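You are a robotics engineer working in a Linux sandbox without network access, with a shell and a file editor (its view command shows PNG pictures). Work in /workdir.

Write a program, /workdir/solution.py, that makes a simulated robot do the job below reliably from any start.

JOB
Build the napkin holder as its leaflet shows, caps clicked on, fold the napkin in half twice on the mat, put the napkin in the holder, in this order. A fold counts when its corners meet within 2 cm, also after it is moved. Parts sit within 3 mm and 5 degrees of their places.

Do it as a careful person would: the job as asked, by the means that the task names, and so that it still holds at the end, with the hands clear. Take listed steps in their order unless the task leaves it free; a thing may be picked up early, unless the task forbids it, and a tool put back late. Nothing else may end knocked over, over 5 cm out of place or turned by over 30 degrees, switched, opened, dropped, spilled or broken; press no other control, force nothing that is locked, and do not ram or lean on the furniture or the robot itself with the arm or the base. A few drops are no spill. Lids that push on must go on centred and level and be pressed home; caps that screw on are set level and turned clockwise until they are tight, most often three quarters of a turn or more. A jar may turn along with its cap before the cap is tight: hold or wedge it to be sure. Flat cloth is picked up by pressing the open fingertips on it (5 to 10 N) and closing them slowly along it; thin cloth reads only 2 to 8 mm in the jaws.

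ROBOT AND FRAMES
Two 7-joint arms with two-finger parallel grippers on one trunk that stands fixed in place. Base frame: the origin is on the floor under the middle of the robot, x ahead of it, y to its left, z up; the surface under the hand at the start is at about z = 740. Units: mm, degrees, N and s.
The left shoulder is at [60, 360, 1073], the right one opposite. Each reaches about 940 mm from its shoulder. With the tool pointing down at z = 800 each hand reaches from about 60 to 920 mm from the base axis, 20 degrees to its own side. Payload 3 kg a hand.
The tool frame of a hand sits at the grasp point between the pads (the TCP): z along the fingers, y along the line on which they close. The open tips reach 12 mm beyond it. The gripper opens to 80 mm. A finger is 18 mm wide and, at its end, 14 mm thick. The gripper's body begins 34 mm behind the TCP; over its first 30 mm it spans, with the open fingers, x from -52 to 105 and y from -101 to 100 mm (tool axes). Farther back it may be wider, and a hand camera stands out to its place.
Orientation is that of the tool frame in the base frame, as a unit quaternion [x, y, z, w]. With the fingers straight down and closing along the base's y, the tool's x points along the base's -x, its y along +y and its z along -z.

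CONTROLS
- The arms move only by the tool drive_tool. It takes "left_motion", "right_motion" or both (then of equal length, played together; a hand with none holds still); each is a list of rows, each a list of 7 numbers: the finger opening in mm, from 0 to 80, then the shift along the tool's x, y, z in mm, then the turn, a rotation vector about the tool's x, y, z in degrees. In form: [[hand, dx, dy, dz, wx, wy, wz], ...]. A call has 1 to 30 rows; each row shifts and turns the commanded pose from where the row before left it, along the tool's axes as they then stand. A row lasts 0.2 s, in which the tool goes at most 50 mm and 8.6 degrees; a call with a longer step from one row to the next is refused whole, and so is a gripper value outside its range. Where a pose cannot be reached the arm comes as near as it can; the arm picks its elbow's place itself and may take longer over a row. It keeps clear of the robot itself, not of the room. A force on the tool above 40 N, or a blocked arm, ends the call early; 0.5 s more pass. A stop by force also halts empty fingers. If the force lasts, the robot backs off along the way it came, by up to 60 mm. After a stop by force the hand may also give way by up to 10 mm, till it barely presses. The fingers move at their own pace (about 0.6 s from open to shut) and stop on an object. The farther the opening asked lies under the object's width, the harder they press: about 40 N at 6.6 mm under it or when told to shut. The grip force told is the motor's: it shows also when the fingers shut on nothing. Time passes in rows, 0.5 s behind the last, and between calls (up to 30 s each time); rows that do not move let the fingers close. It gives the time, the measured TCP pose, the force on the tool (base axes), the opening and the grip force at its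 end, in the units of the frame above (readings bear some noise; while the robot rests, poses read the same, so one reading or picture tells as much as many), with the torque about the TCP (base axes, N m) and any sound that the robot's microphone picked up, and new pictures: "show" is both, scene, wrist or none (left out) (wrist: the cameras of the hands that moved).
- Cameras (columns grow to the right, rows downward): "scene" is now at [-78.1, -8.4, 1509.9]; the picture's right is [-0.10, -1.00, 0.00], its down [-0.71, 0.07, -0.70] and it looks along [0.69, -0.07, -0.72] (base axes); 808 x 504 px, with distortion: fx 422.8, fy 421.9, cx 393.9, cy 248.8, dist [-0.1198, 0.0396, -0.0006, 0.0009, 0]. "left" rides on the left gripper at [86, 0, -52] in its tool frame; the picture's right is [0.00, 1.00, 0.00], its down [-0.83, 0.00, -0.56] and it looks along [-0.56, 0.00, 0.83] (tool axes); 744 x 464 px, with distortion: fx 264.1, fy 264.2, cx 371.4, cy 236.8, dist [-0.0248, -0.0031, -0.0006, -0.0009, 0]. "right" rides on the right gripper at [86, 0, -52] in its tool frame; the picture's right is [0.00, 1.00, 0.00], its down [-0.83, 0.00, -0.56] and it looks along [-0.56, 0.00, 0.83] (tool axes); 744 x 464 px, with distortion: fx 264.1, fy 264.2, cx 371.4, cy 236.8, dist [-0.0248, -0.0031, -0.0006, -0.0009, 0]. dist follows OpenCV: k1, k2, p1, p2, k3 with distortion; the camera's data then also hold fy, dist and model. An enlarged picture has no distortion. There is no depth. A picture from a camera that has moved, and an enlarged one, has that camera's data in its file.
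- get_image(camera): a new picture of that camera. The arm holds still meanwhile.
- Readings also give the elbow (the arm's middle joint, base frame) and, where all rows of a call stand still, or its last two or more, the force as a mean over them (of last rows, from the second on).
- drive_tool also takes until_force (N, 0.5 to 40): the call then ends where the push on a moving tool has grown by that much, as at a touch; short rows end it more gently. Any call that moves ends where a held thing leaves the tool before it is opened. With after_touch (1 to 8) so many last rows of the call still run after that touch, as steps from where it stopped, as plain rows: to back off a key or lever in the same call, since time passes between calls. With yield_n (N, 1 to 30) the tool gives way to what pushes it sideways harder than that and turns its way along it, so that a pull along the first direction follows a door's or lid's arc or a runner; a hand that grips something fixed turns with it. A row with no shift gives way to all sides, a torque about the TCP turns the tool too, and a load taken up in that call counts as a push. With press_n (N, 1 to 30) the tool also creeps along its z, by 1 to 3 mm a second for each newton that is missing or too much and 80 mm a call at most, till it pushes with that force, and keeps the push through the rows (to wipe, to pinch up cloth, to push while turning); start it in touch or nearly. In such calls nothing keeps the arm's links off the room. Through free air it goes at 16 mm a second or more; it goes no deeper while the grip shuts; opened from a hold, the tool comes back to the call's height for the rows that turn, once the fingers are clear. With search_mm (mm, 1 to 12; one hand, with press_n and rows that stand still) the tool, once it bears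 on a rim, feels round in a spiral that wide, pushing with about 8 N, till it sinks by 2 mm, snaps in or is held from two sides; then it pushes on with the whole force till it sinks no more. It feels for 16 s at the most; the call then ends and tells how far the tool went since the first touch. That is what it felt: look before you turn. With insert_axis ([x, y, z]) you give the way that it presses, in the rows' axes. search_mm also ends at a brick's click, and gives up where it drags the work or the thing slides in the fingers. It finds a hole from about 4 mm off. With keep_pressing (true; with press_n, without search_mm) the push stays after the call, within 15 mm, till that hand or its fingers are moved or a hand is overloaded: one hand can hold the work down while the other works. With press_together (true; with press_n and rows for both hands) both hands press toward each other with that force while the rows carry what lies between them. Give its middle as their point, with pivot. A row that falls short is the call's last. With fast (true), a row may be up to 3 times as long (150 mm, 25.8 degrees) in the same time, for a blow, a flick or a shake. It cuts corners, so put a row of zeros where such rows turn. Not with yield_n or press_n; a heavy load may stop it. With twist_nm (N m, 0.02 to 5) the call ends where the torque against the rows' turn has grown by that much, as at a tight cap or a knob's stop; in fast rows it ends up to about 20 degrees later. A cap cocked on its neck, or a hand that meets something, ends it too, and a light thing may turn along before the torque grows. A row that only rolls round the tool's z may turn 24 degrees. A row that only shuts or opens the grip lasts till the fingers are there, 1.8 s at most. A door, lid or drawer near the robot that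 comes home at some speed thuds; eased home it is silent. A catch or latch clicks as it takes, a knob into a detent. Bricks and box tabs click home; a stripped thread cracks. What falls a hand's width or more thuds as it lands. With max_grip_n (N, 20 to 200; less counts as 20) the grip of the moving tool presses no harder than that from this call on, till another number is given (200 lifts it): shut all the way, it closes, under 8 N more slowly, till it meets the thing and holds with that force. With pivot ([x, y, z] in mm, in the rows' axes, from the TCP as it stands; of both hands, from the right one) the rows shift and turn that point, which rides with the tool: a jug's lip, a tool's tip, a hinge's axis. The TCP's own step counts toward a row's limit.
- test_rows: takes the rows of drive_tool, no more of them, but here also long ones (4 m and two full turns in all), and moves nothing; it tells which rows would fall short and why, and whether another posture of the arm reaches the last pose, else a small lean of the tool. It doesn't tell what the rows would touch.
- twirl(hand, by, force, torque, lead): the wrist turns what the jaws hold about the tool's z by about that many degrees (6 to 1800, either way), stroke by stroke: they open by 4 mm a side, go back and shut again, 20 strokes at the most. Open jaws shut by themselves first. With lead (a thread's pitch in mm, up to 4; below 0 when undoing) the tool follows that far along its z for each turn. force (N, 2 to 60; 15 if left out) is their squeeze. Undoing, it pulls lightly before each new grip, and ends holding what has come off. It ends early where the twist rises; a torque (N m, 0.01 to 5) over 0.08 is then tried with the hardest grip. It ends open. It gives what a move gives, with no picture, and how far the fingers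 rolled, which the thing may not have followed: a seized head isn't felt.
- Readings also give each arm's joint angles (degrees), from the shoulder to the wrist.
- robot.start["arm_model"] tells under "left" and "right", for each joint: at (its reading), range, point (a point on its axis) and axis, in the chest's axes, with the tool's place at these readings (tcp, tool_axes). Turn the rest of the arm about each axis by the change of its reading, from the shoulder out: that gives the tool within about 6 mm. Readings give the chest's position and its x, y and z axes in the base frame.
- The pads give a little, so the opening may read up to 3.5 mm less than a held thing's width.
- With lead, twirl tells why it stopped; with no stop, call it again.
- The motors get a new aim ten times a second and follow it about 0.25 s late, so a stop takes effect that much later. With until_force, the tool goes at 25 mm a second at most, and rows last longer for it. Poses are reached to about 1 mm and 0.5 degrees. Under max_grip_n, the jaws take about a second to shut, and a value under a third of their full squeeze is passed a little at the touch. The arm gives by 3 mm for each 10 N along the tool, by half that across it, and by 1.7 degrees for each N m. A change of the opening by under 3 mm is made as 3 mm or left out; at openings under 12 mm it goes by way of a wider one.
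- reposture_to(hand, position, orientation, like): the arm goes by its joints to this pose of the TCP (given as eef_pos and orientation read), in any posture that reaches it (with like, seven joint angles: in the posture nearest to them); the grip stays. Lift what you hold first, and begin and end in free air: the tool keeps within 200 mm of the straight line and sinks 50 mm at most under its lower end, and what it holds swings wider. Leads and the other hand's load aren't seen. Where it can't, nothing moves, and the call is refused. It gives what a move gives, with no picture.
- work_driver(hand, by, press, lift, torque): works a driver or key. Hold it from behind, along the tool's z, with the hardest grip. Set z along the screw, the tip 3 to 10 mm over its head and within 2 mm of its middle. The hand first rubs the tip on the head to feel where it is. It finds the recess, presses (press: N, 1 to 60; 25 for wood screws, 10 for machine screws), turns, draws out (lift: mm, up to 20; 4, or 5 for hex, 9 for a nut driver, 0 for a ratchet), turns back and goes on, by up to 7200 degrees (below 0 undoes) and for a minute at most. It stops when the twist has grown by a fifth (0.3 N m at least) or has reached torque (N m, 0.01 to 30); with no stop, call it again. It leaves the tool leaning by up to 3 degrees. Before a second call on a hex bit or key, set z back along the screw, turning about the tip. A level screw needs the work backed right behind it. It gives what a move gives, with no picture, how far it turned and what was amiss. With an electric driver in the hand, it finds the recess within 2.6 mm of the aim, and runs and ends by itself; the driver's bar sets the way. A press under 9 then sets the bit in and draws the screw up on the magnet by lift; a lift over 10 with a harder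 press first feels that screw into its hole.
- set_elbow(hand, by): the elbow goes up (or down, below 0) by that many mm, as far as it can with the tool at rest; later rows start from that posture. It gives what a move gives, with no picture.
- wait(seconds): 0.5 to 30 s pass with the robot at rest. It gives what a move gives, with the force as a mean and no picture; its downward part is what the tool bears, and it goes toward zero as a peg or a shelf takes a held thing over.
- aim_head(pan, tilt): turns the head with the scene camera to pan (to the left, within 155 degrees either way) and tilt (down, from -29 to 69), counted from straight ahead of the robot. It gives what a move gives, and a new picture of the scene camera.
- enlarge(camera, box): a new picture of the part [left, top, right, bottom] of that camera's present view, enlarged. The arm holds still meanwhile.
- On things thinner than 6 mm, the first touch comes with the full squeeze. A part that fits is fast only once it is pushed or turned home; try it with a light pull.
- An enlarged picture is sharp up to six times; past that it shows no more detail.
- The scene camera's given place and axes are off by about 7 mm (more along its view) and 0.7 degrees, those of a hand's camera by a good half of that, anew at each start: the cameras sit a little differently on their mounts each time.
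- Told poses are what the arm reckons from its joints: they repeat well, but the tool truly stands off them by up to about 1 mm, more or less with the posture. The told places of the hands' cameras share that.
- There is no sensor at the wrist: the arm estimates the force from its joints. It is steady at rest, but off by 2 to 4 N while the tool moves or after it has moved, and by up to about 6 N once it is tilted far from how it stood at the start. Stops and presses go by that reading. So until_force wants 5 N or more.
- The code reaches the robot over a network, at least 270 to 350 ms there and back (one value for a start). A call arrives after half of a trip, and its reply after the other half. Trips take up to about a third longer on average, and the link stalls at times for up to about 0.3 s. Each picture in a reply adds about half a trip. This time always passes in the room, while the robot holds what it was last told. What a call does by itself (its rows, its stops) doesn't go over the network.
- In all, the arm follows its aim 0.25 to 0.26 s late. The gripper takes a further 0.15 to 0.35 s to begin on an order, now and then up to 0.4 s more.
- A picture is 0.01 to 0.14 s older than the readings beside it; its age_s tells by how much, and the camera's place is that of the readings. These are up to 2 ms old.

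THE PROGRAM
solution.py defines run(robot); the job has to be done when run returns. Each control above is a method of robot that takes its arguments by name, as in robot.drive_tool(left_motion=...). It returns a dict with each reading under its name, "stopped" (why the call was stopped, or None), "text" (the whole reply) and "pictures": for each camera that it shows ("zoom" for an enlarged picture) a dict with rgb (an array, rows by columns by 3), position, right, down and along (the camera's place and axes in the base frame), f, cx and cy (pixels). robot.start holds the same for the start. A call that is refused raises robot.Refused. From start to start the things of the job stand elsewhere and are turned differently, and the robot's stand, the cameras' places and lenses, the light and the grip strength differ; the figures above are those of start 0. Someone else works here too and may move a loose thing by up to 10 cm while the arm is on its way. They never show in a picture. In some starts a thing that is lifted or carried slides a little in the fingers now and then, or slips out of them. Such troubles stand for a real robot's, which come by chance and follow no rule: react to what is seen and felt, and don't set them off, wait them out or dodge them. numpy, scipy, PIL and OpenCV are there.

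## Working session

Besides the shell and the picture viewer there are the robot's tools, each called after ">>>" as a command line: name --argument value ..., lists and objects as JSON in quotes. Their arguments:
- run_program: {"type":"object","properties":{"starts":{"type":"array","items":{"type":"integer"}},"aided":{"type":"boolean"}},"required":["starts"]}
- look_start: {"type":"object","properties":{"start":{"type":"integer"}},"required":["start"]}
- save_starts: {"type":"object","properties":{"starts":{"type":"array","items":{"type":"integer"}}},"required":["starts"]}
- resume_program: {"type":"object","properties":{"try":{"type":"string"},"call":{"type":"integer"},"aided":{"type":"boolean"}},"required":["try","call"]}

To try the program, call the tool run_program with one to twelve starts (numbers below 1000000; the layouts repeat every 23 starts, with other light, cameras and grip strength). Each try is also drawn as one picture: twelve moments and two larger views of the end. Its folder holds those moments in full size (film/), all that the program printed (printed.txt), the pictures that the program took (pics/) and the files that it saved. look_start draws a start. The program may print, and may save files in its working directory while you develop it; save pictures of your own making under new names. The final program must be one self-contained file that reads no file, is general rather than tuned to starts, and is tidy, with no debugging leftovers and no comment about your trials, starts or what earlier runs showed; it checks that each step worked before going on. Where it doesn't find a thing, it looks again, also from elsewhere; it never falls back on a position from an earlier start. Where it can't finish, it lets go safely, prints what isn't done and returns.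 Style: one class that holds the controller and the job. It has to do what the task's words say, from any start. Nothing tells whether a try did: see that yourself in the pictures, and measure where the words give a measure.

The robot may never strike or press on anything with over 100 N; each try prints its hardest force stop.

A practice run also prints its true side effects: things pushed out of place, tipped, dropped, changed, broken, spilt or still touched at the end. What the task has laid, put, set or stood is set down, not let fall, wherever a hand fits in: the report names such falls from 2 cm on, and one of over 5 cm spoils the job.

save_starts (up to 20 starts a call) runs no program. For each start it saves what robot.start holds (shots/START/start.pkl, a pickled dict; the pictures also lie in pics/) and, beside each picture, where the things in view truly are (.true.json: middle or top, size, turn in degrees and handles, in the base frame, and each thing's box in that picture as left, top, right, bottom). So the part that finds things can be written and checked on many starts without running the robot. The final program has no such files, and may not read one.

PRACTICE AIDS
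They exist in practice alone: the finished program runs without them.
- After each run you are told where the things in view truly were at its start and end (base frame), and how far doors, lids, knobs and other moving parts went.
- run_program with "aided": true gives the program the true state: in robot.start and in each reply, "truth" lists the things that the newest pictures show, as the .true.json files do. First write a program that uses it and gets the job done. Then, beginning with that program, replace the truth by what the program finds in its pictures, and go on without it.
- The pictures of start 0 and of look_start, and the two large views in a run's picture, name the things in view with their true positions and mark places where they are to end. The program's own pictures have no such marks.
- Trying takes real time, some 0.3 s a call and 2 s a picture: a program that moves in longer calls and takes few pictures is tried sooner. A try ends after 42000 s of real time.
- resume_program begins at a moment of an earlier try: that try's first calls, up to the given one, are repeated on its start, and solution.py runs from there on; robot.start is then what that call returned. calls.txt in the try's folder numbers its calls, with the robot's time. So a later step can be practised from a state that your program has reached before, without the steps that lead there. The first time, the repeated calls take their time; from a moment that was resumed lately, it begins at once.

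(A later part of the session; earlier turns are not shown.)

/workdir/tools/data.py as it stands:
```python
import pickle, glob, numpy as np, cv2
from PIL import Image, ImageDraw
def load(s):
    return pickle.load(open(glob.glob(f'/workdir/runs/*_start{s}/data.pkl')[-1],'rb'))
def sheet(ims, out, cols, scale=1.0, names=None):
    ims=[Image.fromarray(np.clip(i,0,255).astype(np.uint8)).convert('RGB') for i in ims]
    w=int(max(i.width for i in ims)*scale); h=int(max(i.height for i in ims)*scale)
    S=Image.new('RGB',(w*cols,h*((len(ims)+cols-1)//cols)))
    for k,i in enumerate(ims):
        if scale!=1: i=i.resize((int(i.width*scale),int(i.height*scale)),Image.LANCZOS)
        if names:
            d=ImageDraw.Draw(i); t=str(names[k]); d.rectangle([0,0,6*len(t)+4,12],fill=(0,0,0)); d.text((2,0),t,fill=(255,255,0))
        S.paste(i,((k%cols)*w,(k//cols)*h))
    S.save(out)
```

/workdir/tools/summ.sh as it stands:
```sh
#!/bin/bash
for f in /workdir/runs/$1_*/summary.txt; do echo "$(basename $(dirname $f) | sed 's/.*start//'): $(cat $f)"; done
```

>>> run_program --starts '[333,334,335,336,337,338,339,340,341,342,343,344]' --aided true

```text
start 333: the program ran to its end; ended at 577 s after 227 calls; force stops 0; side effects: none; picture: runs/227_start333/film.png
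truly, at the start (base frame, mm): holder middle [589.0, -79.0, 768.0], turned -74.0 degrees; snowflake panel middle [560.0, -292.0, 764.0], turned 9.0 degrees; lettered panel middle [565.0, -327.0, 764.0], turned 9.0 degrees; snowflake panel middle [571.0, -363.0, 764.0], turned 9.0 degrees; lettered panel middle [576.0, -398.0, 764.0], turned 9.0 degrees; snow cap middle [816.0, -70.0, 750.0], turned -71.0 degrees; snow cap middle [781.0, -256.0, 750.0], turned 163.0 degrees; snow cap middle [786.0, -186.0, 750.0], turned 69.0 degrees; snow cap middle [726.0, -364.0, 750.0], turned 39.0 degrees; napkin middle [720.0, 312.0, 741.0], its own corners [[541.0, 467.0, 741.0], [563.0, 135.0, 741.0], [898.0, 163.0, 741.0], [877.0, 481.0, 741.0]], 98% lying open; mat top [710.0, 260.0, 740.0], turned 90.0 degrees; holder top [589.0, -79.0, 748.0], turned 106.0 degrees; panel rest middle [568.0, -345.0, 748.0], turned -81.0 degrees; long snowflake arm middle [585.0, -472.0, 746.0], turned -3.0 degrees; long snowflake arm middle [735.0, -472.0, 746.0], turned 3.0 degrees; long snowflake arm middle [585.0, -538.0, 746.0], turned 1.0 degrees
truly, at the end (base frame, mm): holder middle [589.0, -79.0, 768.0], turned -74.0 degrees; snowflake panel middle [560.0, -292.0, 764.0], turned 9.0 degrees; lettered panel middle [565.0, -327.0, 764.0], turned 9.0 degrees; snowflake panel middle [571.0, -363.0, 764.0], turned 9.0 degrees; lettered panel middle [576.0, -398.0, 764.0], turned 9.0 degrees; snow cap middle [816.0, -70.0, 750.0], turned -71.0 degrees; snow cap middle [781.0, -256.0, 750.0], turned 163.0 degrees; snow cap middle [786.0, -186.0, 750.0], turned 69.0 degrees; snow cap middle [726.0, -364.0, 750.0], turned 39.0 degrees; napkin middle [627.0, 195.0, 744.0], its own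 corners [[719.0, 286.0, 741.0], [734.0, 245.0, 741.0], [736.0, 141.0, 741.0], [735.0, 138.0, 741.0]], 33% lying open; mat top [710.0, 260.0, 740.0], turned 90.0 degrees; holder top [589.0, -79.0, 748.0], turned 106.0 degrees; snowflake ornament pack middle [650.0, 760.0, 778.0], turned -84.0 degrees; star ornament pack middle [550.0, 760.0, 778.0], turned -90.0 degrees
the jaws don't hold all the layers
the jaws don't hold all the layers
the napkin's edge isn't where it was
the napkin's edge isn't where it was
the napkin's edge isn't where it was
calls 227 time 576

start 334: the program ran to its end; ended at 515 s after 245 calls; force stops 0; side effects: none; picture: runs/227_start334/film.png
truly, at the start (base frame, mm): holder middle [615.0, -285.0, 768.0], turned 86.0 degrees; snowflake panel middle [530.0, -481.0, 764.0], turned -18.0 degrees; lettered panel middle [519.0, -516.0, 764.0], turned -18.0 degrees; snowflake panel middle [509.0, -550.0, 764.0], turned -18.0 degrees; lettered panel middle [498.0, -584.0, 764.0], turned -18.0 degrees; snow cap middle [782.0, -181.0, 750.0], turned -86.0 degrees; snow cap middle [780.0, -228.0, 750.0], turned -61.0 degrees; snow cap middle [799.0, -310.0, 750.0], turned -96.0 degrees; snow cap middle [798.0, -431.0, 750.0], turned 54.0 degrees; napkin middle [750.0, 99.0, 741.0], its own corners [[564.0, 245.0, 741.0], [601.0, -86.0, 741.0], [935.0, -42.0, 741.0], [899.0, 275.0, 741.0]], 98% lying open; mat top [710.0, 60.0, 740.0], turned 90.0 degrees; holder top [615.0, -285.0, 748.0], turned -94.0 degrees; panel rest middle [514.0, -533.0, 748.0], turned -108.0 degrees; long snowflake arm middle [585.0, -672.0, 746.0], turned -3.0 degrees
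truly, at the end (base frame, mm): holder middle [615.0, -285.0, 768.0], turned 86.0 degrees; snowflake panel middle [530.0, -481.0, 764.0], turned -18.0 degrees; lettered panel middle [519.0, -516.0, 764.0], turned -18.0 degrees; snowflake panel middle [509.0, -550.0, 764.0], turned -18.0 degrees; lettered panel middle [498.0, -584.0, 764.0], turned -18.0 degrees; snow cap middle [782.0, -181.0, 750.0], turned -86.0 degrees; snow cap middle [780.0, -228.0, 750.0], turned -61.0 degrees; snow cap middle [799.0, -310.0, 750.0], turned -96.0 degrees; snow cap middle [798.0, -431.0, 750.0], turned 54.0 degrees; napkin middle [609.0, 27.0, 742.0], its own corners [[689.0, 108.0, 743.0], [684.0, 108.0, 741.0], [688.0, 107.0, 741.0], [688.0, 102.0, 742.0]], 26% lying open; mat top [710.0, 60.0, 740.0], turned 90.0 degrees; holder top [615.0, -285.0, 748.0], turned -94.0 degrees
the ridge doesn't hold all the layers
the ridge doesn't hold all the layers
calls 245 time 514

start 335: the program ran to its end; ended at 388 s after 167 calls; force stops 0; side effects: none; picture: runs/227_start335/film.png
truly, at the start (base frame, mm): holder middle [584.0, -102.0, 768.0], turned 94.0 degrees; snowflake panel middle [618.0, -285.0, 764.0], turned -1.0 degrees; lettered panel middle [617.0, -321.0, 764.0], turned -1.0 degrees; snowflake panel middle [617.0, -357.0, 764.0], turned -1.0 degrees; lettered panel middle [616.0, -393.0, 764.0], turned -1.0 degrees; snow cap middle [786.0, -245.0, 750.0], turned 57.0 degrees; snow cap middle [756.0, -46.0, 750.0], turned -103.0 degrees; snow cap middle [773.0, -317.0, 750.0], turned -164.0 degrees; snow cap middle [794.0, -91.0, 750.0], turned -114.0 degrees; napkin middle [742.0, 318.0, 741.0], its own corners [[548.0, 453.0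, 741.0], [605.0, 124.0, 741.0], [935.0, 189.0, 741.0], [879.0, 503.0, 741.0]], 98% lying open; mat top [710.0, 260.0, 740.0], turned 90.0 degrees; holder top [584.0, -102.0, 748.0], turned -86.0 degrees; panel rest middle [617.0, -339.0, 748.0], turned -91.0 degrees; napkin holder leaflet middle [944.0, -165.0, 873.0], turned -90.0 degrees; long snowflake arm middle [585.0, -472.0, 746.0], turned -3.0 degrees; long snowflake arm middle [735.0, -472.0, 746.0], turned 3.0 degrees
truly, at the end (base frame, mm): holder middle [584.0, -102.0, 768.0], turned 94.0 degrees; snowflake panel middle [618.0, -285.0, 764.0], turned -1.0 degrees; lettered panel middle [617.0, -321.0, 764.0], turned -1.0 degrees; snowflake panel middle [617.0, -357.0, 764.0], turned -1.0 degrees; lettered panel middle [616.0, -393.0, 764.0], turned -1.0 degrees; snow cap middle [786.0, -245.0, 750.0], turned 57.0 degrees; snow cap middle [756.0, -46.0, 750.0], turned -103.0 degrees; snow cap middle [773.0, -317.0, 750.0], turned -164.0 degrees; snow cap middle [794.0, -91.0, 750.0], turned -114.0 degrees; napkin middle [630.0, 174.0, 742.0], its own corners [[736.0, 219.0, 743.0], [729.0, 218.0, 741.0], [732.0, 220.0, 742.0], [732.0, 218.0, 742.0]], 26% lying open; mat top [710.0, 260.0, 740.0], turned 90.0 degrees; holder top [584.0, -102.0, 748.0], turned -86.0 degrees
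calls 167 time 387

start 336: the program ran to its end; ended at 398 s after 162 calls; force stops 0; side effects: none; picture: runs/227_start336/film.png
truly, at the start (base frame, mm): holder middle [559.0, -82.0, 768.0], turned -89.0 degrees; snowflake panel middle [642.0, -272.0, 764.0], turned -12.0 degrees; lettered panel middle [635.0, -307.0, 764.0], turned -12.0 degrees; snowflake panel middle [627.0, -343.0, 764.0], turned -12.0 degrees; lettered panel middle [620.0, -378.0, 764.0], turned -12.0 degrees; snow cap middle [728.0, -23.0, 750.0], turned -96.0 degrees; snow cap middle [792.0, -44.0, 750.0], turned 73.0 degrees; snow cap middle [817.0, -157.0, 750.0], turned -86.0 degrees; snow cap middle [785.0, -285.0, 750.0], turned -114.0 degrees; napkin middle [763.0, 321.0, 741.0], its own corners [[564.0, 449.0, 741.0], [633.0, 123.0, 741.0], [961.0, 199.0, 741.0], [894.0, 511.0, 741.0]], 98% lying open; mat top [710.0, 260.0, 740.0], turned 90.0 degrees; holder top [559.0, -82.0, 748.0], turned 91.0 degrees; panel rest middle [631.0, -325.0, 748.0], turned -102.0 degrees; long snowflake arm middle [585.0, -472.0, 746.0], turned -3.0 degrees; long snowflake arm middle [735.0, -472.0, 746.0], turned 3.0 degrees; long snowflake arm middle [585.0, -538.0, 746.0], turned 1.0 degrees
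truly, at the end (base frame, mm): holder middle [559.0, -82.0, 768.0], turned -89.0 degrees; snowflake panel middle [642.0, -272.0, 764.0], turned -12.0 degrees; lettered panel middle [635.0, -307.0, 764.0], turned -12.0 degrees; snowflake panel middle [627.0, -343.0, 764.0], turned -12.0 degrees; lettered panel middle [620.0, -378.0, 764.0], turned -12.0 degrees; snow cap middle [728.0, -23.0, 750.0], turned -96.0 degrees; snow cap middle [792.0, -44.0, 750.0], turned 73.0 degrees; snow cap middle [817.0, -157.0, 750.0], turned -86.0 degrees; snow cap middle [785.0, -285.0, 750.0], turned -114.0 degrees; napkin middle [628.0, 190.0, 742.0], its own corners [[733.0, 238.0, 743.0], [725.0, 239.0, 741.0], [730.0, 237.0, 741.0], [728.0, 235.0, 742.0]], 27% lying open; mat top [710.0, 260.0, 740.0], turned 90.0 degrees; holder top [559.0, -82.0, 748.0], turned 91.0 degrees
calls 162 time 397

start 337: the program ran to its end; ended at 462 s after 184 calls; force stops 0; side effects: none; picture: runs/227_start337/film.png
truly, at the start (base frame, mm): holder middle [563.0, 23.0, 768.0], turned -88.0 degrees; snowflake panel middle [621.0, -145.0, 764.0], turned 1.0 degrees; lettered panel middle [622.0, -181.0, 764.0], turned 1.0 degrees; snowflake panel middle [622.0, -217.0, 764.0], turned 1.0 degrees; lettered panel middle [623.0, -253.0, 764.0], turned 1.0 degrees; snow cap middle [749.0, 15.0, 750.0], turned -96.0 degrees; snow cap middle [811.0, 28.0, 750.0], turned -123.0 degrees; snow cap middle [764.0, -142.0, 750.0], turned -39.0 degrees; snow cap middle [761.0, -87.0, 750.0], turned -137.0 degrees; napkin middle [671.0, 390.0, 741.0], its own corners [[451.0, 476.0, 741.0], [582.0, 170.0, 741.0], [889.0, 309.0, 741.0], [762.0, 601.0, 741.0]], 98%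 lying open; mat top [710.0, 360.0, 740.0], turned 90.0 degrees; holder top [563.0, 23.0, 748.0], turned 92.0 degrees; panel rest middle [622.0, -199.0, 748.0], turned -89.0 degrees; long snowflake arm middle [585.0, -372.0, 746.0], turned -3.0 degrees; long snowflake arm middle [735.0, -372.0, 746.0], turned 3.0 degrees; long snowflake arm middle [585.0, -438.0, 746.0], turned 1.0 degrees
truly, at the end (base frame, mm): holder middle [563.0, 23.0, 768.0], turned -88.0 degrees; snowflake panel middle [621.0, -145.0, 764.0], turned 1.0 degrees; lettered panel middle [622.0, -181.0, 764.0], turned 1.0 degrees; snowflake panel middle [622.0, -217.0, 764.0], turned 1.0 degrees; lettered panel middle [623.0, -253.0, 764.0], turned 1.0 degrees; snow cap middle [749.0, 15.0, 750.0], turned -96.0 degrees; snow cap middle [811.0, 28.0, 750.0], turned -123.0 degrees; snow cap middle [764.0, -142.0, 750.0], turned -39.0 degrees; snow cap middle [761.0, -87.0, 750.0], turned -137.0 degrees; napkin middle [627.0, 283.0, 742.0], its own corners [[731.0, 333.0, 743.0], [727.0, 332.0, 741.0], [730.0, 330.0, 741.0], [728.0, 329.0, 742.0]], 26% lying open; mat top [710.0, 360.0, 740.0], turned 90.0 degrees; holder top [563.0, 23.0, 748.0], turned 92.0 degrees
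calls 184 time 462

start 338: the program ran to its end; ended at 397 s after 163 calls; force stops 0; side effects: none; picture: runs/227_start338/film.png
truly, at the start (base frame, mm): holder middle [540.0, -81.0, 768.0], turned 171.0 degrees; snowflake panel middle [627.0, -296.0, 764.0], turned 10.0 degrees; lettered panel middle [633.0, -331.0, 764.0], turned 10.0 degrees; snowflake panel middle [640.0, -367.0, 764.0], turned 10.0 degrees; lettered panel middle [646.0, -402.0, 764.0], turned 10.0 degrees; snow cap middle [715.0, -80.0, 750.0], turned -77.0 degrees; snow cap middle [758.0, -163.0, 750.0], turned 77.0 degrees; snow cap middle [793.0, -223.0, 750.0], turned 113.0 degrees; snow cap middle [794.0, -319.0, 750.0], turned -55.0 degrees; napkin middle [746.0, 309.0, 741.0], its own corners [[571.0, 468.0, 741.0], [585.0, 135.0, 741.0], [920.0, 155.0, 741.0], [907.0, 474.0, 741.0]], 97% lying open; mat top [710.0, 260.0, 740.0], turned 90.0 degrees; holder top [540.0, -81.0, 748.0], turned -9.0 degrees; panel rest middle [637.0, -349.0, 748.0], turned -80.0 degrees; long snowflake arm middle [585.0, -472.0, 746.0], turned -3.0 degrees; long snowflake arm middle [735.0, -472.0, 746.0], turned 3.0 degrees; long snowflake arm middle [585.0, -538.0, 746.0], turned 1.0 degrees
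truly, at the end (base frame, mm): holder middle [540.0, -81.0, 768.0], turned 171.0 degrees; snowflake panel middle [627.0, -296.0, 764.0], turned 10.0 degrees; lettered panel middle [633.0, -331.0, 764.0], turned 10.0 degrees; snowflake panel middle [640.0, -367.0, 764.0], turned 10.0 degrees; lettered panel middle [646.0, -402.0, 764.0], turned 10.0 degrees; snow cap middle [715.0, -80.0, 750.0], turned -77.0 degrees; snow cap middle [758.0, -163.0, 750.0], turned 77.0 degrees; snow cap middle [793.0, -223.0, 750.0], turned 113.0 degrees; snow cap middle [794.0, -319.0, 750.0], turned -55.0 degrees; napkin middle [626.0, 166.0, 742.0], its own corners [[730.0, 214.0, 743.0], [724.0, 216.0, 741.0], [728.0, 214.0, 741.0], [726.0, 211.0, 742.0]], 26% lying open; mat top [710.0, 260.0, 740.0], turned 90.0 degrees; holder top [540.0, -81.0, 748.0], turned -9.0 degrees
calls 163 time 397

start 339: the program ran to its end; ended at 390 s after 166 calls; force stops 0; side effects: none; picture: runs/227_start339/film.png
truly, at the start (base frame, mm): holder middle [563.0, -137.0, 768.0], turned -103.0 degrees; snowflake panel middle [566.0, -339.0, 764.0], turned 1.0 degrees; lettered panel middle [566.0, -375.0, 764.0], turned 1.0 degrees; snowflake panel middle [567.0, -411.0, 764.0], turned 1.0 degrees; lettered panel middle [568.0, -447.0, 764.0], turned 1.0 degrees; snow cap middle [796.0, -26.0, 750.0], turned -103.0 degrees; snow cap middle [748.0, -106.0, 750.0], turned 128.0 degrees; snow cap middle [752.0, -238.0, 750.0], turned -106.0 degrees; snow cap middle [717.0, -315.0, 750.0], turned -76.0 degrees; napkin middle [715.0, 263.0, 741.0], its own corners [[525.0, 403.0, 741.0], [572.0, 73.0, 741.0], [905.0, 128.0, 741.0], [858.0, 444.0, 741.0]],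 98% lying open; mat top [710.0, 210.0, 740.0], turned 90.0 degrees; holder top [563.0, -137.0, 748.0], turned 77.0 degrees; panel rest middle [567.0, -393.0, 748.0], turned -89.0 degrees; long snowflake arm middle [585.0, -522.0, 746.0], turned -3.0 degrees; long snowflake arm middle [735.0, -522.0, 746.0], turned 3.0 degrees; long snowflake arm middle [585.0, -588.0, 746.0], turned 1.0 degrees
truly, at the end (base frame, mm): holder middle [563.0, -137.0, 768.0], turned -103.0 degrees; snowflake panel middle [566.0, -339.0, 764.0], turned 1.0 degrees; lettered panel middle [566.0, -375.0, 764.0], turned 1.0 degrees; snowflake panel middle [567.0, -411.0, 764.0], turned 1.0 degrees; lettered panel middle [568.0, -447.0, 764.0], turned 1.0 degrees; snow cap middle [796.0, -26.0, 750.0], turned -103.0 degrees; snow cap middle [748.0, -106.0, 750.0], turned 128.0 degrees; snow cap middle [752.0, -238.0, 750.0], turned -106.0 degrees; snow cap middle [717.0, -315.0, 750.0], turned -76.0 degrees; napkin middle [619.0, 103.0, 742.0], its own corners [[713.0, 168.0, 743.0], [707.0, 167.0, 741.0], [710.0, 168.0, 742.0], [711.0, 165.0, 742.0]], 26% lying open; mat top [710.0, 210.0, 740.0], turned 90.0 degrees; holder top [563.0, -137.0, 748.0], turned 77.0 degrees
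calls 166 time 390

start 340: the program ran to its end; ended at 792 s after 327 calls; force stops 0; side effects: none; picture: runs/227_start340/film.png
truly, at the start (base frame, mm): holder middle [610.0, -100.0, 768.0], turned -88.0 degrees; snowflake panel middle [564.0, -292.0, 764.0], turned 3.0 degrees; lettered panel middle [566.0, -328.0, 764.0], turned 3.0 degrees; snowflake panel middle [568.0, -364.0, 764.0], turned 3.0 degrees; lettered panel middle [570.0, -400.0, 764.0], turned 3.0 degrees; snow cap middle [768.0, -99.0, 750.0], turned -75.0 degrees; snow cap middle [806.0, -148.0, 750.0], turned -164.0 degrees; snow cap middle [722.0, -349.0, 750.0], turned -90.0 degrees; snow cap middle [786.0, -252.0, 750.0], turned -52.0 degrees; napkin middle [680.0, 281.0, 741.0], its own corners [[533.0, 466.0, 741.0], [493.0, 135.0, 741.0], [828.0, 101.0, 741.0], [865.0, 418.0, 741.0]], 98% lying open; mat top [710.0, 260.0, 740.0], turned 90.0 degrees; holder top [610.0, -100.0, 748.0], turned 92.0 degrees; panel rest middle [567.0, -346.0, 748.0], turned -87.0 degrees; long snowflake arm middle [585.0, -472.0, 746.0], turned -3.0 degrees; long snowflake arm middle [735.0, -472.0, 746.0], turned 3.0 degrees; napkin holder leaflet middle [944.0, -165.0, 873.0], turned -90.0 degrees
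truly, at the end (base frame, mm): holder middle [610.0, -100.0, 768.0], turned -88.0 degrees; snowflake panel middle [564.0, -292.0, 764.0], turned 3.0 degrees; lettered panel middle [566.0, -328.0, 764.0], turned 3.0 degrees; snowflake panel middle [568.0, -364.0, 764.0], turned 3.0 degrees; lettered panel middle [570.0, -400.0, 764.0], turned 3.0 degrees; snow cap middle [768.0, -99.0, 750.0], turned -75.0 degrees; snow cap middle [806.0, -148.0, 750.0], turned -164.0 degrees; snow cap middle [722.0, -349.0, 750.0], turned -90.0 degrees; snow cap middle [786.0, -252.0, 750.0], turned -52.0 degrees; napkin middle [624.0, 145.0, 751.0], its own corners [[710.0, 235.0, 741.0], [680.0, 245.0, 741.0], [707.0, 113.0, 749.0], [691.0, 19.0, 750.0]], 32% lying open; mat top [710.0, 260.0, 740.0], turned 90.0 degrees; holder top [610.0, -100.0, 748.0], turned 92.0 degrees
the jaws don't hold the napkin
the jaws don't hold the napkin
the jaws don't hold the napkin
the jaws don't hold the napkin
the jaws don't hold the napkin
the jaws don't hold all the layers
the jaws don't hold all the layers
the napkin's edge isn't where it was
the napkin's edge isn't where it was
the napkin's edge isn't where it was
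calls 327 time 792

start 341: the program ran to its end; ended at 394 s after 166 calls; force stops 0; side effects: none; picture: runs/227_start341/film.png
truly, at the start (base frame, mm): holder middle [596.0, -92.0, 768.0], turned -87.0 degrees; snowflake panel middle [583.0, -257.0, 764.0], turned 0.0 degrees; lettered panel middle [583.0, -293.0, 764.0], turned 0.0 degrees; snowflake panel middle [583.0, -329.0, 764.0], turned 0.0 degrees; lettered panel middle [583.0, -365.0, 764.0], turned 0.0 degrees; snow cap middle [809.0, 44.0, 750.0], turned -147.0 degrees; snow cap middle [781.0, -103.0, 750.0], turned -62.0 degrees; snow cap middle [737.0, -302.0, 750.0], turned 151.0 degrees; snow cap middle [791.0, -217.0, 750.0], turned 111.0 degrees; napkin middle [683.0, 304.0, 741.0], its own corners [[492.0, 444.0, 741.0], [542.0, 114.0, 741.0], [873.0, 171.0, 741.0], [825.0, 486.0, 741.0]], 98% lying open; mat top [710.0, 260.0, 740.0], turned 90.0 degrees; holder top [596.0, -92.0, 748.0], turned 93.0 degrees; panel rest middle [583.0, -311.0, 748.0], turned -90.0 degrees; long snowflake arm middle [585.0, -472.0, 746.0], turned -3.0 degrees; long snowflake arm middle [585.0, -538.0, 746.0], turned 1.0 degrees
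truly, at the end (base frame, mm): holder middle [596.0, -92.0, 768.0], turned -87.0 degrees; snowflake panel middle [583.0, -257.0, 764.0], turned 0.0 degrees; lettered panel middle [583.0, -293.0, 764.0], turned 0.0 degrees; snowflake panel middle [583.0, -329.0, 764.0], turned 0.0 degrees; lettered panel middle [583.0, -365.0, 764.0], turned 0.0 degrees; snow cap middle [809.0, 44.0, 750.0], turned -147.0 degrees; snow cap middle [781.0, -103.0, 750.0], turned -62.0 degrees; snow cap middle [737.0, -302.0, 750.0], turned 151.0 degrees; snow cap middle [791.0, -217.0, 750.0], turned 111.0 degrees; napkin middle [623.0, 200.0, 742.0], its own corners [[728.0, 248.0, 743.0], [722.0, 248.0, 741.0], [726.0, 246.0, 741.0], [725.0, 244.0, 742.0]], 26% lying open; mat top [710.0, 260.0, 740.0], turned 90.0 degrees; holder top [596.0, -92.0, 748.0], turned 93.0 degrees
calls 166 time 393

start 342: the program ran to its end; ended at 608 s after 263 calls; force stops 0; side effects: none; picture: runs/227_start342/film.png
truly, at the start (base frame, mm): holder middle [583.0, -13.0, 768.0], turned -89.0 degrees; snowflake panel middle [632.0, -189.0, 764.0], turned -1.0 degrees; lettered panel middle [632.0, -225.0, 764.0], turned -1.0 degrees; snowflake panel middle [631.0, -261.0, 764.0], turned -1.0 degrees; lettered panel middle [631.0, -297.0, 764.0], turned -1.0 degrees; snow cap middle [798.0, -160.0, 750.0], turned -34.0 degrees; snow cap middle [748.0, 88.0, 750.0], turned -34.0 degrees; snow cap middle [804.0, -2.0, 750.0], turned -66.0 degrees; snow cap middle [756.0, -130.0, 750.0], turned -89.0 degrees; napkin middle [740.0, 377.0, 741.0], its own corners [[532.0, 490.0, 741.0], [624.0, 170.0, 741.0], [946.0, 269.0, 741.0], [857.0, 575.0, 741.0]], 98%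 lying open; mat top [710.0, 360.0, 740.0], turned 90.0 degrees; holder top [583.0, -13.0, 748.0], turned 91.0 degrees; panel rest middle [632.0, -243.0, 748.0], turned -91.0 degrees; long snowflake arm middle [585.0, -372.0, 746.0], turned -3.0 degrees; long snowflake arm middle [585.0, -438.0, 746.0], turned 1.0 degrees; long snowflake arm middle [735.0, -372.0, 746.0], turned 3.0 degrees
truly, at the end (base frame, mm): holder middle [583.0, -13.0, 768.0], turned -89.0 degrees; snowflake panel middle [632.0, -189.0, 764.0], turned -1.0 degrees; lettered panel middle [632.0, -225.0, 764.0], turned -1.0 degrees; snowflake panel middle [631.0, -261.0, 764.0], turned -1.0 degrees; lettered panel middle [631.0, -297.0, 764.0], turned -1.0 degrees; snow cap middle [798.0, -160.0, 750.0], turned -34.0 degrees; snow cap middle [748.0, 88.0, 750.0], turned -34.0 degrees; snow cap middle [804.0, -2.0, 750.0], turned -66.0 degrees; snow cap middle [756.0, -130.0, 750.0], turned -89.0 degrees; napkin middle [634.0, 266.0, 742.0], its own corners [[740.0, 311.0, 743.0], [731.0, 313.0, 741.0], [737.0, 311.0, 741.0], [736.0, 312.0, 742.0]], 26% lying open; mat top [710.0, 360.0, 740.0], turned 90.0 degrees; holder top [583.0, -13.0, 748.0], turned 91.0 degrees
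the ridge doesn't hold all the layers
the ridge doesn't hold all the layers
the ridge doesn't hold all the layers
calls 263 time 608

start 343: the program ran to its end; ended at 402 s after 168 calls; force stops 0; side effects: none; picture: runs/227_start343/film.png
truly, at the start (base frame, mm): holder middle [543.0, -66.0, 768.0], turned 1.0 degrees; snowflake panel middle [558.0, -260.0, 764.0], turned 3.0 degrees; lettered panel middle [559.0, -296.0, 764.0], turned 3.0 degrees; snowflake panel middle [561.0, -332.0, 764.0], turned 3.0 degrees; lettered panel middle [563.0, -368.0, 764.0], turned 3.0 degrees; snow cap middle [708.0, -292.0, 750.0], turned -33.0 degrees; snow cap middle [763.0, -139.0, 750.0], turned 83.0 degrees; snow cap middle [693.0, -234.0, 750.0], turned -83.0 degrees; snow cap middle [739.0, -215.0, 750.0], turned 70.0 degrees; napkin middle [691.0, 333.0, 741.0], its own corners [[564.0, 533.0, 741.0], [490.0, 208.0, 741.0], [820.0, 140.0, 741.0], [890.0, 451.0, 741.0]], 98% lying open; mat top [710.0, 260.0, 740.0], turned 90.0 degrees; holder top [543.0, -66.0, 748.0], turned -179.0 degrees; panel rest middle [560.0, -314.0, 748.0], turned -87.0 degrees; long snowflake arm middle [585.0, -472.0, 746.0], turned -3.0 degrees; long snowflake arm middle [735.0, -472.0, 746.0], turned 3.0 degrees; long snowflake arm middle [585.0, -538.0, 746.0], turned 1.0 degrees
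truly, at the end (base frame, mm): holder middle [543.0, -66.0, 768.0], turned 1.0 degrees; snowflake panel middle [558.0, -260.0, 764.0], turned 3.0 degrees; lettered panel middle [559.0, -296.0, 764.0], turned 3.0 degrees; snowflake panel middle [561.0, -332.0, 764.0], turned 3.0 degrees; lettered panel middle [563.0, -368.0, 764.0], turned 3.0 degrees; snow cap middle [708.0, -292.0, 750.0], turned -33.0 degrees; snow cap middle [763.0, -139.0, 750.0], turned 83.0 degrees; snow cap middle [693.0, -234.0, 750.0], turned -83.0 degrees; snow cap middle [739.0, -215.0, 750.0], turned 70.0 degrees; napkin middle [618.0, 209.0, 742.0], its own corners [[723.0, 257.0, 743.0], [717.0, 259.0, 741.0], [721.0, 256.0, 741.0], [719.0, 254.0, 742.0]], 26% lying open; mat top [710.0, 260.0, 740.0], turned 90.0 degrees; holder top [543.0, -66.0, 748.0], turned -179.0 degrees
calls 168 time 401

start 344: the program ran to its end; ended at 1059 s after 496 calls; force stops 1, the hardest at 47 N; side effects: none; picture: runs/227_start344/film.png
truly, at the start (base frame, mm): holder middle [552.0, 15.0, 768.0], turned -90.0 degrees; snowflake panel middle [624.0, -185.0, 764.0], turned 7.0 degrees; lettered panel middle [628.0, -221.0, 764.0], turned 7.0 degrees; snowflake panel middle [633.0, -256.0, 764.0], turned 7.0 degrees; lettered panel middle [637.0, -292.0, 764.0], turned 7.0 degrees; snow cap middle [754.0, 8.0, 750.0], turned -136.0 degrees; snow cap middle [736.0, -58.0, 750.0], turned 61.0 degrees; snow cap middle [788.0, -140.0, 750.0], turned -112.0 degrees; snow cap middle [807.0, -231.0, 750.0], turned 27.0 degrees; napkin middle [719.0, 405.0, 741.0], its own corners [[491.0, 471.0, 741.0], [652.0, 180.0, 741.0], [943.0, 346.0, 741.0], [791.0, 624.0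, 741.0]], 98% lying open; mat top [710.0, 360.0, 740.0], turned 90.0 degrees; holder top [552.0, 15.0, 748.0], turned 90.0 degrees; panel rest middle [630.0, -238.0, 748.0], turned -83.0 degrees; long snowflake arm middle [585.0, -372.0, 746.0], turned -3.0 degrees; long snowflake arm middle [585.0, -438.0, 746.0], turned 1.0 degrees; long snowflake arm middle [735.0, -372.0, 746.0], turned 3.0 degrees
truly, at the end (base frame, mm): holder middle [552.0, 15.0, 768.0], turned -90.0 degrees; snowflake panel middle [624.0, -185.0, 764.0], turned 7.0 degrees; lettered panel middle [628.0, -221.0, 764.0], turned 7.0 degrees; snowflake panel middle [633.0, -256.0, 764.0], turned 7.0 degrees; lettered panel middle [637.0, -292.0, 764.0], turned 7.0 degrees; snow cap middle [754.0, 8.0, 750.0], turned -136.0 degrees; snow cap middle [736.0, -58.0, 750.0], turned 61.0 degrees; snow cap middle [788.0, -140.0, 750.0], turned -112.0 degrees; snow cap middle [807.0, -231.0, 750.0], turned 27.0 degrees; napkin middle [623.0, 275.0, 742.0], its own corners [[727.0, 323.0, 744.0], [719.0, 323.0, 741.0], [726.0, 323.0, 741.0], [724.0, 320.0, 743.0]], 26% lying open; mat top [710.0, 360.0, 740.0], turned 90.0 degrees; holder top [552.0, 15.0, 748.0], turned 90.0 degrees
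the ridge doesn't hold all the layers
the ridge doesn't hold all the layers
the ridge doesn't hold all the layers
the ridge doesn't hold all the layers
the ridge doesn't hold all the layers
the ridge doesn't hold all the layers
the ridge doesn't hold all the layers
the ridge doesn't hold all the layers
calls 496 time 1059
```

```bash
cd /workdir && tools/summ.sh 227
```

```text
333: f7 P@80 RE(3.6,10) (4.1,10/3.9,9) e32[-21,-8,-3,-4] !jaws don't hold #144 !jaws don't hold #168 (2.4,2/6.4,27) e148[-15,13,51,51] !napkin's edge is#206 !napkin's edge is#216 !napkin's edge is#226 !ep failed again #227
334: f8 !ridge doesn't ho#107 !ridge doesn't ho#150 P@163 (4.8,12/3.6,6) e8[2,-6,0,0] (4.8,11/3.9,8) e6[0,-4,0,0] (4.8,10/3.6,14) e7[2,-4,0,0]
335: f6 P@80 RE(4.3,6) (4.6,7/4.3,6) e9[1,-8,-3,-2] (4.1,7/4.3,7) e7[5,-3,2,2] (3.8,6/3.8,11) e7[7,1,3,4]
336: f7 P@80 (5.2,11/4.1,8) e15[5,-11,-1,-4] (4.8,11/4.4,7) e6[4,-2,2,0] (4.8,8/4.1,6) e8[5,-3,2,1]
337: f6 P@95 RE(2.3,42) (3.9,17/3.7,11) e11[2,-7,-4,-1] (3.9,15/3.7,9) e6[3,-2,2,0] (4.6,14/2.3,42) e5[0,-3,0,-1]
338: f6 P@79 (4.2,13/2.3,42) e20[6,-13,0,1] (4.4,19/2.5,41) e6[2,-4,-1,-1] (4.2,16/3.6,10) e6[4,-3,2,1]
339: f6 P@78 RE(4.1,8) (4.9,10/4.1,8) e13[1,-12,-2,-3] (4.4,10/4.2,8) e7[5,-2,2,3] (4.7,9/4.0,8) e6[3,-3,0,1]
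340: !jaws don't hold #35 !jaws don't hold #56 !jaws don't hold #76 !jaws don't hold #95 !jaws don't hold #115 f6 P@180 (4.7,10/3.9,10) e7[-17,-24,-19,-21] !jaws don't hold #235 !jaws don't hold #259 (2.3,2/2.3,3) e226[-17,-48,22,39] !napkin's edge is#304 !napkin's edge is#315 !napkin's edge is#326 !ep failed again #327
341: f7 P@77 RE(4.0,8) (5.0,12/4.0,9) e8[2,-6,-2,-1] (4.6,11/4.0,9) e6[3,-3,1,0] (4.6,11/4.2,8) e6[3,-2,2,2]
342: f6 !ridge doesn't ho#100 !ridge doesn't ho#132 !ridge doesn't ho#166 P@179 (4.5,12/3.5,8) e12[2,-9,-1,-2] (4.5,12/3.8,9) e4[3,-1,2,-1] (3.8,7/3.8,8) e9[6,-3,4,2]
343: f7 P@80 RE(3.6,10) (4.2,13/3.9,9) e12[2,-9,-3,-2] (4.2,14/3.9,10) e7[4,-3,2,0] (4.2,11/3.9,9) e6[2,-4,1,0]
344: f6 !ridge doesn't ho#101 !ridge doesn't ho#136 !ridge doesn't ho#168 !ridge doesn't ho#212 !ridge doesn't ho#254 !ridge doesn't ho#309 !ridge doesn't ho#353 !ridge doesn't ho#398 P@411 (4.6,15/3.8,8) e12[2,-10,-1,-2] (4.3,11/4.2,8) e8[3,-5,1,1] (4.5,11/3.4,15) e8[1,-6,0,-1]
```

```bash
cd /workdir/tools && cat rd.py && grep -n "" ../runs/227_start333/spy.txt | sed -n '95,165p' | cut -c1-210 | sed 's/^[0-9]*://'
```

```text
from replay import *
def readings(L):
    R=[];cur={}
    for l in L: cur=dict(cur,**l[2]); R.append(cur)
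    return R
def job_at(d,n,g=None):
    """A job with the state and readings after call n."""
    g=g or source(); L=load_log(d); job=g['NapkinJob'](Fake(d,0)); vars(job).update(pickle.loads(L[n-1][2]['state']))
    for k in range(n): job.reading.update(L[k][2])
    return job,g,L
#93 clamp>move_pair  r [570.4, 173.1, 775.2] w3.6 F[-1, 1, -2]
#94 pinch_two_layers>move_pair  r [567.6, 178.4, 805.3] w3.6 F[-1, 2, -2]
#95 gather2>gather press_n=7 keep_pressing=True l [522.7, 311.2, 753.9] w26.5 F[0, -2, 8]
#96 pinch_two_layers>gather2 camera=left box=[282, 285, 462, 410]
#97 gather2>gather press_n=7 keep_pressing=True l [522.0, 311.3, 754.0] w15.1 F[0, 0, 6]
#98 pinch_two_layers>move_pair  r [571.0, 173.0, 767.7] w3.6 F[0, 0, 3]
#99 pinch_two_layers>move_pair  l [520.4, 311.2, 760.2] w15.1 F[0, -1, -1]
#100 pinch_two_layers>move_pair  l [521.8, 311.3, 764.5] w15.1 F[0, 0, -2]
#101 pinch_two_layers>set_grip  l [521.9, 311.3, 764.5] w30.1 F[0, 0, -1]
#102 clamp>move_pair  l [522.7, 307.8, 763.3] w30.1 F[0, -1, -2]
#103 clamp>move_pair  l [522.7, 308.8, 757.4] w30.1 F[-1, -1, -1]
#104 pinch_two_layers>clamp  l [522.9, 308.3, 757.7] w4.1 F[-1, 0, 0]
#105 clamp>move_pair  l [522.5, 308.0, 775.4] w4.1 F[0, -1, -4]
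#106 pinch2>move_pair  r [570.5, 172.5, 761.9] w3.6 F[0, 0, 1]
#107 pinch2>set_grip  r [570.5, 172.7, 761.5] w29.7 F[0, 0, 0]
#108 clamp>move_pair  r [570.1, 173.1, 763.1] w29.7 F[-1, 0, 0]
#109 clamp>move_pair  r [570.4, 172.7, 757.5] w29.7 F[0, 0, 0]
#110 pinch2>clamp  r [570.4, 172.7, 757.9] w3.9 F[0, 0, 0]
#111 clamp>move_pair  r [570.2, 173.1, 775.7] w3.9 F[0, -1, -1]
#112 lay_cloth>move_pair  l [522.5, 310.5, 945.2] w4.1 F[0, -1, -2] r [572.6, 170.4, 945.6] w3.9 F[-1, -1, -2]
#113 lay_cloth>move_pair  l [836.9, 203.3, 917.9] w4.1 F[0, -2, -1] r [785.7, 63.5, 919.3] w3.9 F[0, 1, -1]
#114 lay2>lay_cloth  l [836.7, 203.2, 917.2] w4.1 F[0, -2, -2] r [785.7, 63.4, 918.9] w3.9 F[0, 1, -1]
#115 lay_cloth>move_pair  l [628.5, 277.4, 764.0] w4.3 F[0, -1, 3] r [577.8, 138.5, 762.6] w4.1 F[1, -1, 0]
#116 lay_cloth>move_pair  l [597.4, 289.8, 757.9] w4.3 F[0, -3, -1] r [546.8, 148.8, 758.5] w3.9 F[0, 1, -1]
#117 lay_cloth>set_grip  l [597.2, 290.6, 757.4] w12.3 F[-1, -1, -2] r [546.4, 149.0, 758.7] w11.9 F[-1, 0, 0]
#118 lay_cloth>move_pair  l [596.7, 289.4, 783.7] w30.2 F[0, 0, -2] r [546.2, 149.1, 782.8] w29.8 F[-1, -1, -1]
#119 lay2>rise  l [597.7, 289.8, 869.3] w30.2 F[0, 0, -2] r [546.4, 149.0, 870.0] w29.8 F[0, 0, 0]
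#120 lay2>corners camera=left
#121 park>travel  r [479.7, -700.4, 1018.3] w29.8 F[0, -2, 0]
#122 views>travel  l [534.1, 197.2, 1071.2] w30.2 F[0, 1, -2]
#123 see_napkin>views camera=left
#124 hover_over_napkin>travel  l [616.6, 366.6, 900.0] w42.3 F[0, 0, -2] r [502.1, 91.4, 902.8] w41.9 F[0, -1, 0]
#125 hover_over_napkin>travel  l [615.5, 366.2, 900.2] w42.3 F[1, 0, -1] r [497.1, 90.5, 899.9] w41.9 F[-1, -1, 0]
#126 hover_over_napkin>swing_elbow hand=left position=[615.5, 366.2, 900.2] orientation=[0.835, 0.55, 0.002, 0.0] like=[-35.63945829618347, 35.0, 50.0, 125.8, -30.0, 39.3, -93.89505352655597]
#127 take_crease>hover_over_napkin  l [586.0, 297.8, 849.8] w42.3 F[2, 0, -1] r [525.9, 159.3, 849.8] w41.9 F[-1, -1, 0]
#128 take_crease>hover_over_napkin camera=left
#129 take_crease>hover_over_napkin camera=right
#130 fit_to_edges>move_pair  l [585.5, 296.9, 790.2] w42.3 F[1, 0, -1] r [527.5, 160.0, 790.6] w41.9 F[0, -1, 0]
#131 take_crease>fit_to_edges camera=left
#132 take_crease>fit_to_edges camera=right
#133 clamp>move_pair  l [584.5, 294.8, 763.2] w42.3 F[0, 0, -2] r [528.9, 161.9, 763.3] w41.9 F[-1, -1, 1]
#134 clamp>move_pair  l [585.2, 295.3, 757.6] w42.3 F[-1, 1, -1] r [529.6, 161.8, 756.9] w41.9 F[-1, -1, 0]
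#135 take_crease>clamp  l [585.7, 295.4, 758.0] w2.4 F[-1, 1, -1] r [529.6, 161.7, 757.4] w3.8 F[-1, -1, 1]
#136 clamp>set_grip  l [585.7, 295.4, 757.9] w42.4 F[-1, 1, -1] r [529.6, 161.7, 757.4] w41.9 F[-1, -1, 0]
#137 clamp>move_pair  l [585.2, 294.6, 762.9] w42.4 F[0, 1, -3] r [529.3, 162.5, 762.6] w41.9 F[0, 0, 0]
#138 clamp>move_pair  l [584.9, 294.4, 756.6] w42.4 F[-1, 0, -1] r [528.9, 161.7, 756.9] w41.9 F[1, -1, 0]
#139 take_crease>clamp  l [584.8, 294.1, 756.9] w2.4 F[-2, -2, -1] r [529.2, 162.1, 756.8] w3.4 F[1, 0, 1]
#140 clamp>set_grip  l [585.6, 294.0, 756.7] w42.4 F[-1, 0, -1] r [529.2, 161.2, 757.1] w42.4 F[0, -1, -1]
#141 clamp>move_pair  l [585.1, 295.0, 763.0] w42.4 F[0, 0, -2] r [529.2, 162.3, 762.7] w42.4 F[0, -1, -1]
#142 clamp>move_pair  l [585.0, 295.0, 758.1] w42.4 F[0, 0, -2] r [529.2, 161.8, 757.9] w42.4 F[0, -1, 0]
#143 take_crease>clamp  l [584.9, 295.0, 758.2] w2.2 F[0, 0, -2] r [530.1, 161.4, 758.8] w3.6 F[0, -1, 0]
#144 clamp>set_grip  l [585.0, 295.0, 758.2] w42.3 F[0, 0, -2] r [530.2, 161.7, 758.1] w41.4 F[0, -1, 0]
#145 free_hands>rise  l [585.9, 295.7, 899.5] w42.3 F[0, 1, -1] r [529.4, 162.0, 899.9] w41.6 F[0, -1, -1]
#146 park>travel  r [478.1, -699.0, 1024.0] w41.6 F[0, 1, 0]
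#147 park>travel  r [480.2, -699.8, 1020.2] w41.6 F[-1, 0, 0]
#148 views>travel  l [521.9, 197.3, 1071.1] w42.3 F[-2, 0, -1]
#149 see_napkin>views camera=left
#150 hover_over_napkin>travel  l [627.3, 362.0, 900.0] w42.3 F[-1, 0, 0] r [490.1, 95.7, 902.6] w41.6 F[0, 0, 0]
#151 take_crease>hover_over_napkin  l [590.9, 296.2, 849.8] w42.3 F[0, 1, -1] r [522.3, 162.0, 850.2] w41.6 F[-1, -1, 0]
#152 take_crease>hover_over_napkin camera=left
#153 take_crease>hover_over_napkin camera=right
#154 fit_to_edges>move_pair  l [592.2, 295.9, 789.8] w42.3 F[0, 0, -1] r [523.7, 161.5, 790.9] w41.6 F[-1, -1, 0]
#155 take_crease>fit_to_edges camera=left
#156 take_crease>fit_to_edges camera=right
#157 clamp>move_pair  l [582.0, 293.3, 763.3] w42.3 F[0, 0, -1] r [526.0, 159.7, 763.0] w41.6 F[0, -1, 0]
#158 clamp>move_pair  l [582.9, 293.7, 757.5] w42.3 F[1, 1, -1] r [525.0, 159.5, 757.6] w41.6 F[0, 0, 0]
#159 take_crease>clamp  l [582.9, 293.5, 757.6] w2.4 F[1, 0, -1] r [525.0, 159.6, 758.0] w2.5 F[0, 0, 0]
#160 clamp>set_grip  l [582.9, 293.5, 757.6] w42.4 F[1, 0, -1] r [525.0, 159.6, 758.0] w42.6 F[0, 0, 0]
#161 clamp>move_pair  l [582.9, 293.4, 763.2] w42.4 F[-1, 0, -2] r [525.9, 159.7, 762.6] w42.6 F[-1, -1, 0]
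#162 clamp>move_pair  l [581.9, 293.3, 756.6] w42.4 F[0, 0, 0] r [525.3, 159.9, 756.6] w42.6 F[0, -1, 0]
#163 take_crease>clamp  l [581.9, 293.3, 756.7] w2.4 F[0, 0, 0] r [525.3, 159.7, 757.1] w6.0 F[0, 0, 1]
```

```bash
cd /workdir/tools && cat replay.py && cat t7.py && cat zs.py && ls ../runs/227_start333/pics | head -80 | tr '\n' ' '
```

```text
"""Replays a logged run through the present src; stops at call `upto`. Use: job, g = replay(dir, upto)"""
import sys, glob, pickle, os, numpy as np, cv2
sys.path.insert(0,'/workdir/tools')
from data import sheet
from PIL import Image
def rundir(s):
    s=str(s); return s if '/' in s else sorted(glob.glob(f'/workdir/runs/*_start{s}'))[-1]
def load_log(d):
    d=rundir(d); L=pickle.load(open(d+'/log.pkl','rb'))
    files=[f for f in sorted(glob.glob(d+'/pics/*.png'), key=lambda f:(int(os.path.basename(f).split('_')[0]),f)) if not os.path.basename(f).startswith('000')]
    i=max(0,len(files)-sum(len(l[2]['cams']) for l in L))
    for name,k,r,st in L:
        for c in sorted(r['cams']):
            r['cams'][c]['file']=files[i] if i<len(files) else None; i+=1
    return L
class Done(BaseException): pass
class Fake:
    class Refused(Exception): pass
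    def __init__(s,d,upto):
        s.L=load_log(d); s.i=0; s.upto=upto or len(s.L); s.start=pickle.load(open(rundir(d)+'/start.pkl','rb'))
    def __getattr__(s,name):
        def f(**k):
            if s.i>=s.upto: s.next=(name,k); raise Done()
            n,kk,r,st=s.L[s.i]
            if n!=name: print('diverged at',s.i+1,n,name); raise Done()
            s.i+=1; r=dict(r); r['pictures']={c:dict(p,rgb=np.array(Image.open(p['file']).convert('RGB'))) for c,p in r['cams'].items()}
            return r
        return f
def source():
    g={}; exec(compile(''.join(open(f).read() for f in sorted(glob.glob('/workdir/src/*.py'))),'src','exec'),g); return g
def replay(d,upto=None,g=None):
    g=g or source(); job=g['NapkinJob'](Fake(d,upto)); look=job.look; job.seen=[]
    def keep(c): v=look(c); job.seen=job.seen[-3:]+[v]; return v
    job.look=keep
    try: job.run()
    except Done: pass
    return job,g
def pic(d,n,L=None):
    L=L or load_log(d)
    while not L[n-1][2]['cams']: n-=1
    return np.array(Image.open(list(L[n-1][2]['cams'].values())[0]['file']).convert('RGB'))
def truth(r,name): return [t for t in r.get('truth') or [] if t['name']==name and 'centre' in t]
def show(d,ns,cols=2,scale=1.0,crop=None):
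    L=load_log(d); ims=[pic(d,n,L) for n in ns]
    if crop: ims=[i[crop[1]:crop[3],crop[0]:crop[2]] for i in ims]
    sheet(ims,'/workdir/v/a.png',cols,scale,list(ns))
def view_at(job,g,L,n):
    """The view of logged call n, with the job's present calibration."""
    class R:
        def get_image(s,camera): return {'pictures':{camera:dict(L[n-1][2]['cams'][camera],rgb=pic(None,n,L))}}
    for k in range(n): job.reading.update(L[k][2])
    keep=job.robot; job.robot=R(); v=g['NapkinJob'].look(job,L[n-1][1]['camera']); job.robot=keep; return v
def draw(g,v,outline,pose,scale=2,img=None,col=(255,0,0)):
    if img is None:
        img=v['rgb'].copy(); img[v['covered']>0.5]=img[v['covered']>0.5]*0.7+np.array([0,0,70]); img=cv2.resize(img,None,fx=scale,fy=scale,interpolation=cv2.INTER_CUBIC)
    pts,pix,_,_,_=g['edge_profiles'](v,outline,g['inverse'](v['camera'])@pose,2)
    for u in pix: cv2.circle(img,tuple(np.round(((u+0.5)*scale-0.5)*16).astype(int)),14,col,-1,cv2.LINE_AA,4)
    return img
np.set_printoptions(precision=2,suppress=True,linewidth=220)
from rd import *
import sys
ims=[];labs=[]
for it in sys.argv[2:]:
    r,ns=it.split(':'); d='/workdir/runs/%s_start%s'%tuple(r.split('/')); L=load_log(d)
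    for n in map(int,ns.split(',')):
        ims.append(cv2.resize(pic(d,n,L)[300:420,292:452],None,fx=2.1,fy=2.1,interpolation=cv2.INTER_CUBIC)); labs.append('%s#%d'%(r,n))
sheet(ims,'/workdir/v/a.png',int(sys.argv[1]),1.0,labs)
from rd import *
import sys
d=rundir(sys.argv[1]); cols=int(sys.argv[2]); w=int(sys.argv[3]); fs=sorted(glob.glob(d+'/pics/*zoom*.png'))
if len(sys.argv)>4: fs=[fs[int(i)] for i in sys.argv[4].split(',')]
ims=[np.array(Image.open(f).convert('RGB')) for f in fs]
sheet([cv2.resize(i,(w,w*i.shape[0]//i.shape[1]),interpolation=cv2.INTER_AREA) for i in ims],'/workdir/v/a.png',cols,1.0,list(range(len(ims))))
print(len(fs))
000_left.json 000_left.png 000_right.json 000_right.png 000_scene.json 000_scene.png 007_scene.json 007_scene.png 008_scene.json 008_scene.png 011_left.json 011_left.png 017_right.json 017_right.png 019_right.json 019_right.png 023_scene.json 023_scene.png 024_scene.json 024_scene.png 026_left.json 026_left.png 033_left.json 033_left.png 034_right.json 034_right.png 044_left.json 044_left.png 049_left.json 049_left.png 050_right.json 050_right.png 053_left.json 053_left.png 054_right.json 054_right.png 073_left.json 073_left.png 077_left.json 077_left.png 081_left.json 081_left.png 082_right.json 082_right.png 092_left.json 092_left.png 098_left.json 098_left.png 099_right.json 099_right.png 101_left.json 101_left.png 103_right.json 103_right.png 108_zoom.json 108_zoom.png 121_zoom.json 121_zoom.png 149_left.json 149_left.png 153_left.json 153_left.png 158_left.json 158_left.png 159_right.json 159_right.png 161_left.json 161_left.png 162_right.json 162_right.png 182_left.json 182_left.png 186_left.json 186_left.png 187_right.json 187_right.png 189_left.json 189_left.png 190_right.json 190_right.png 
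```

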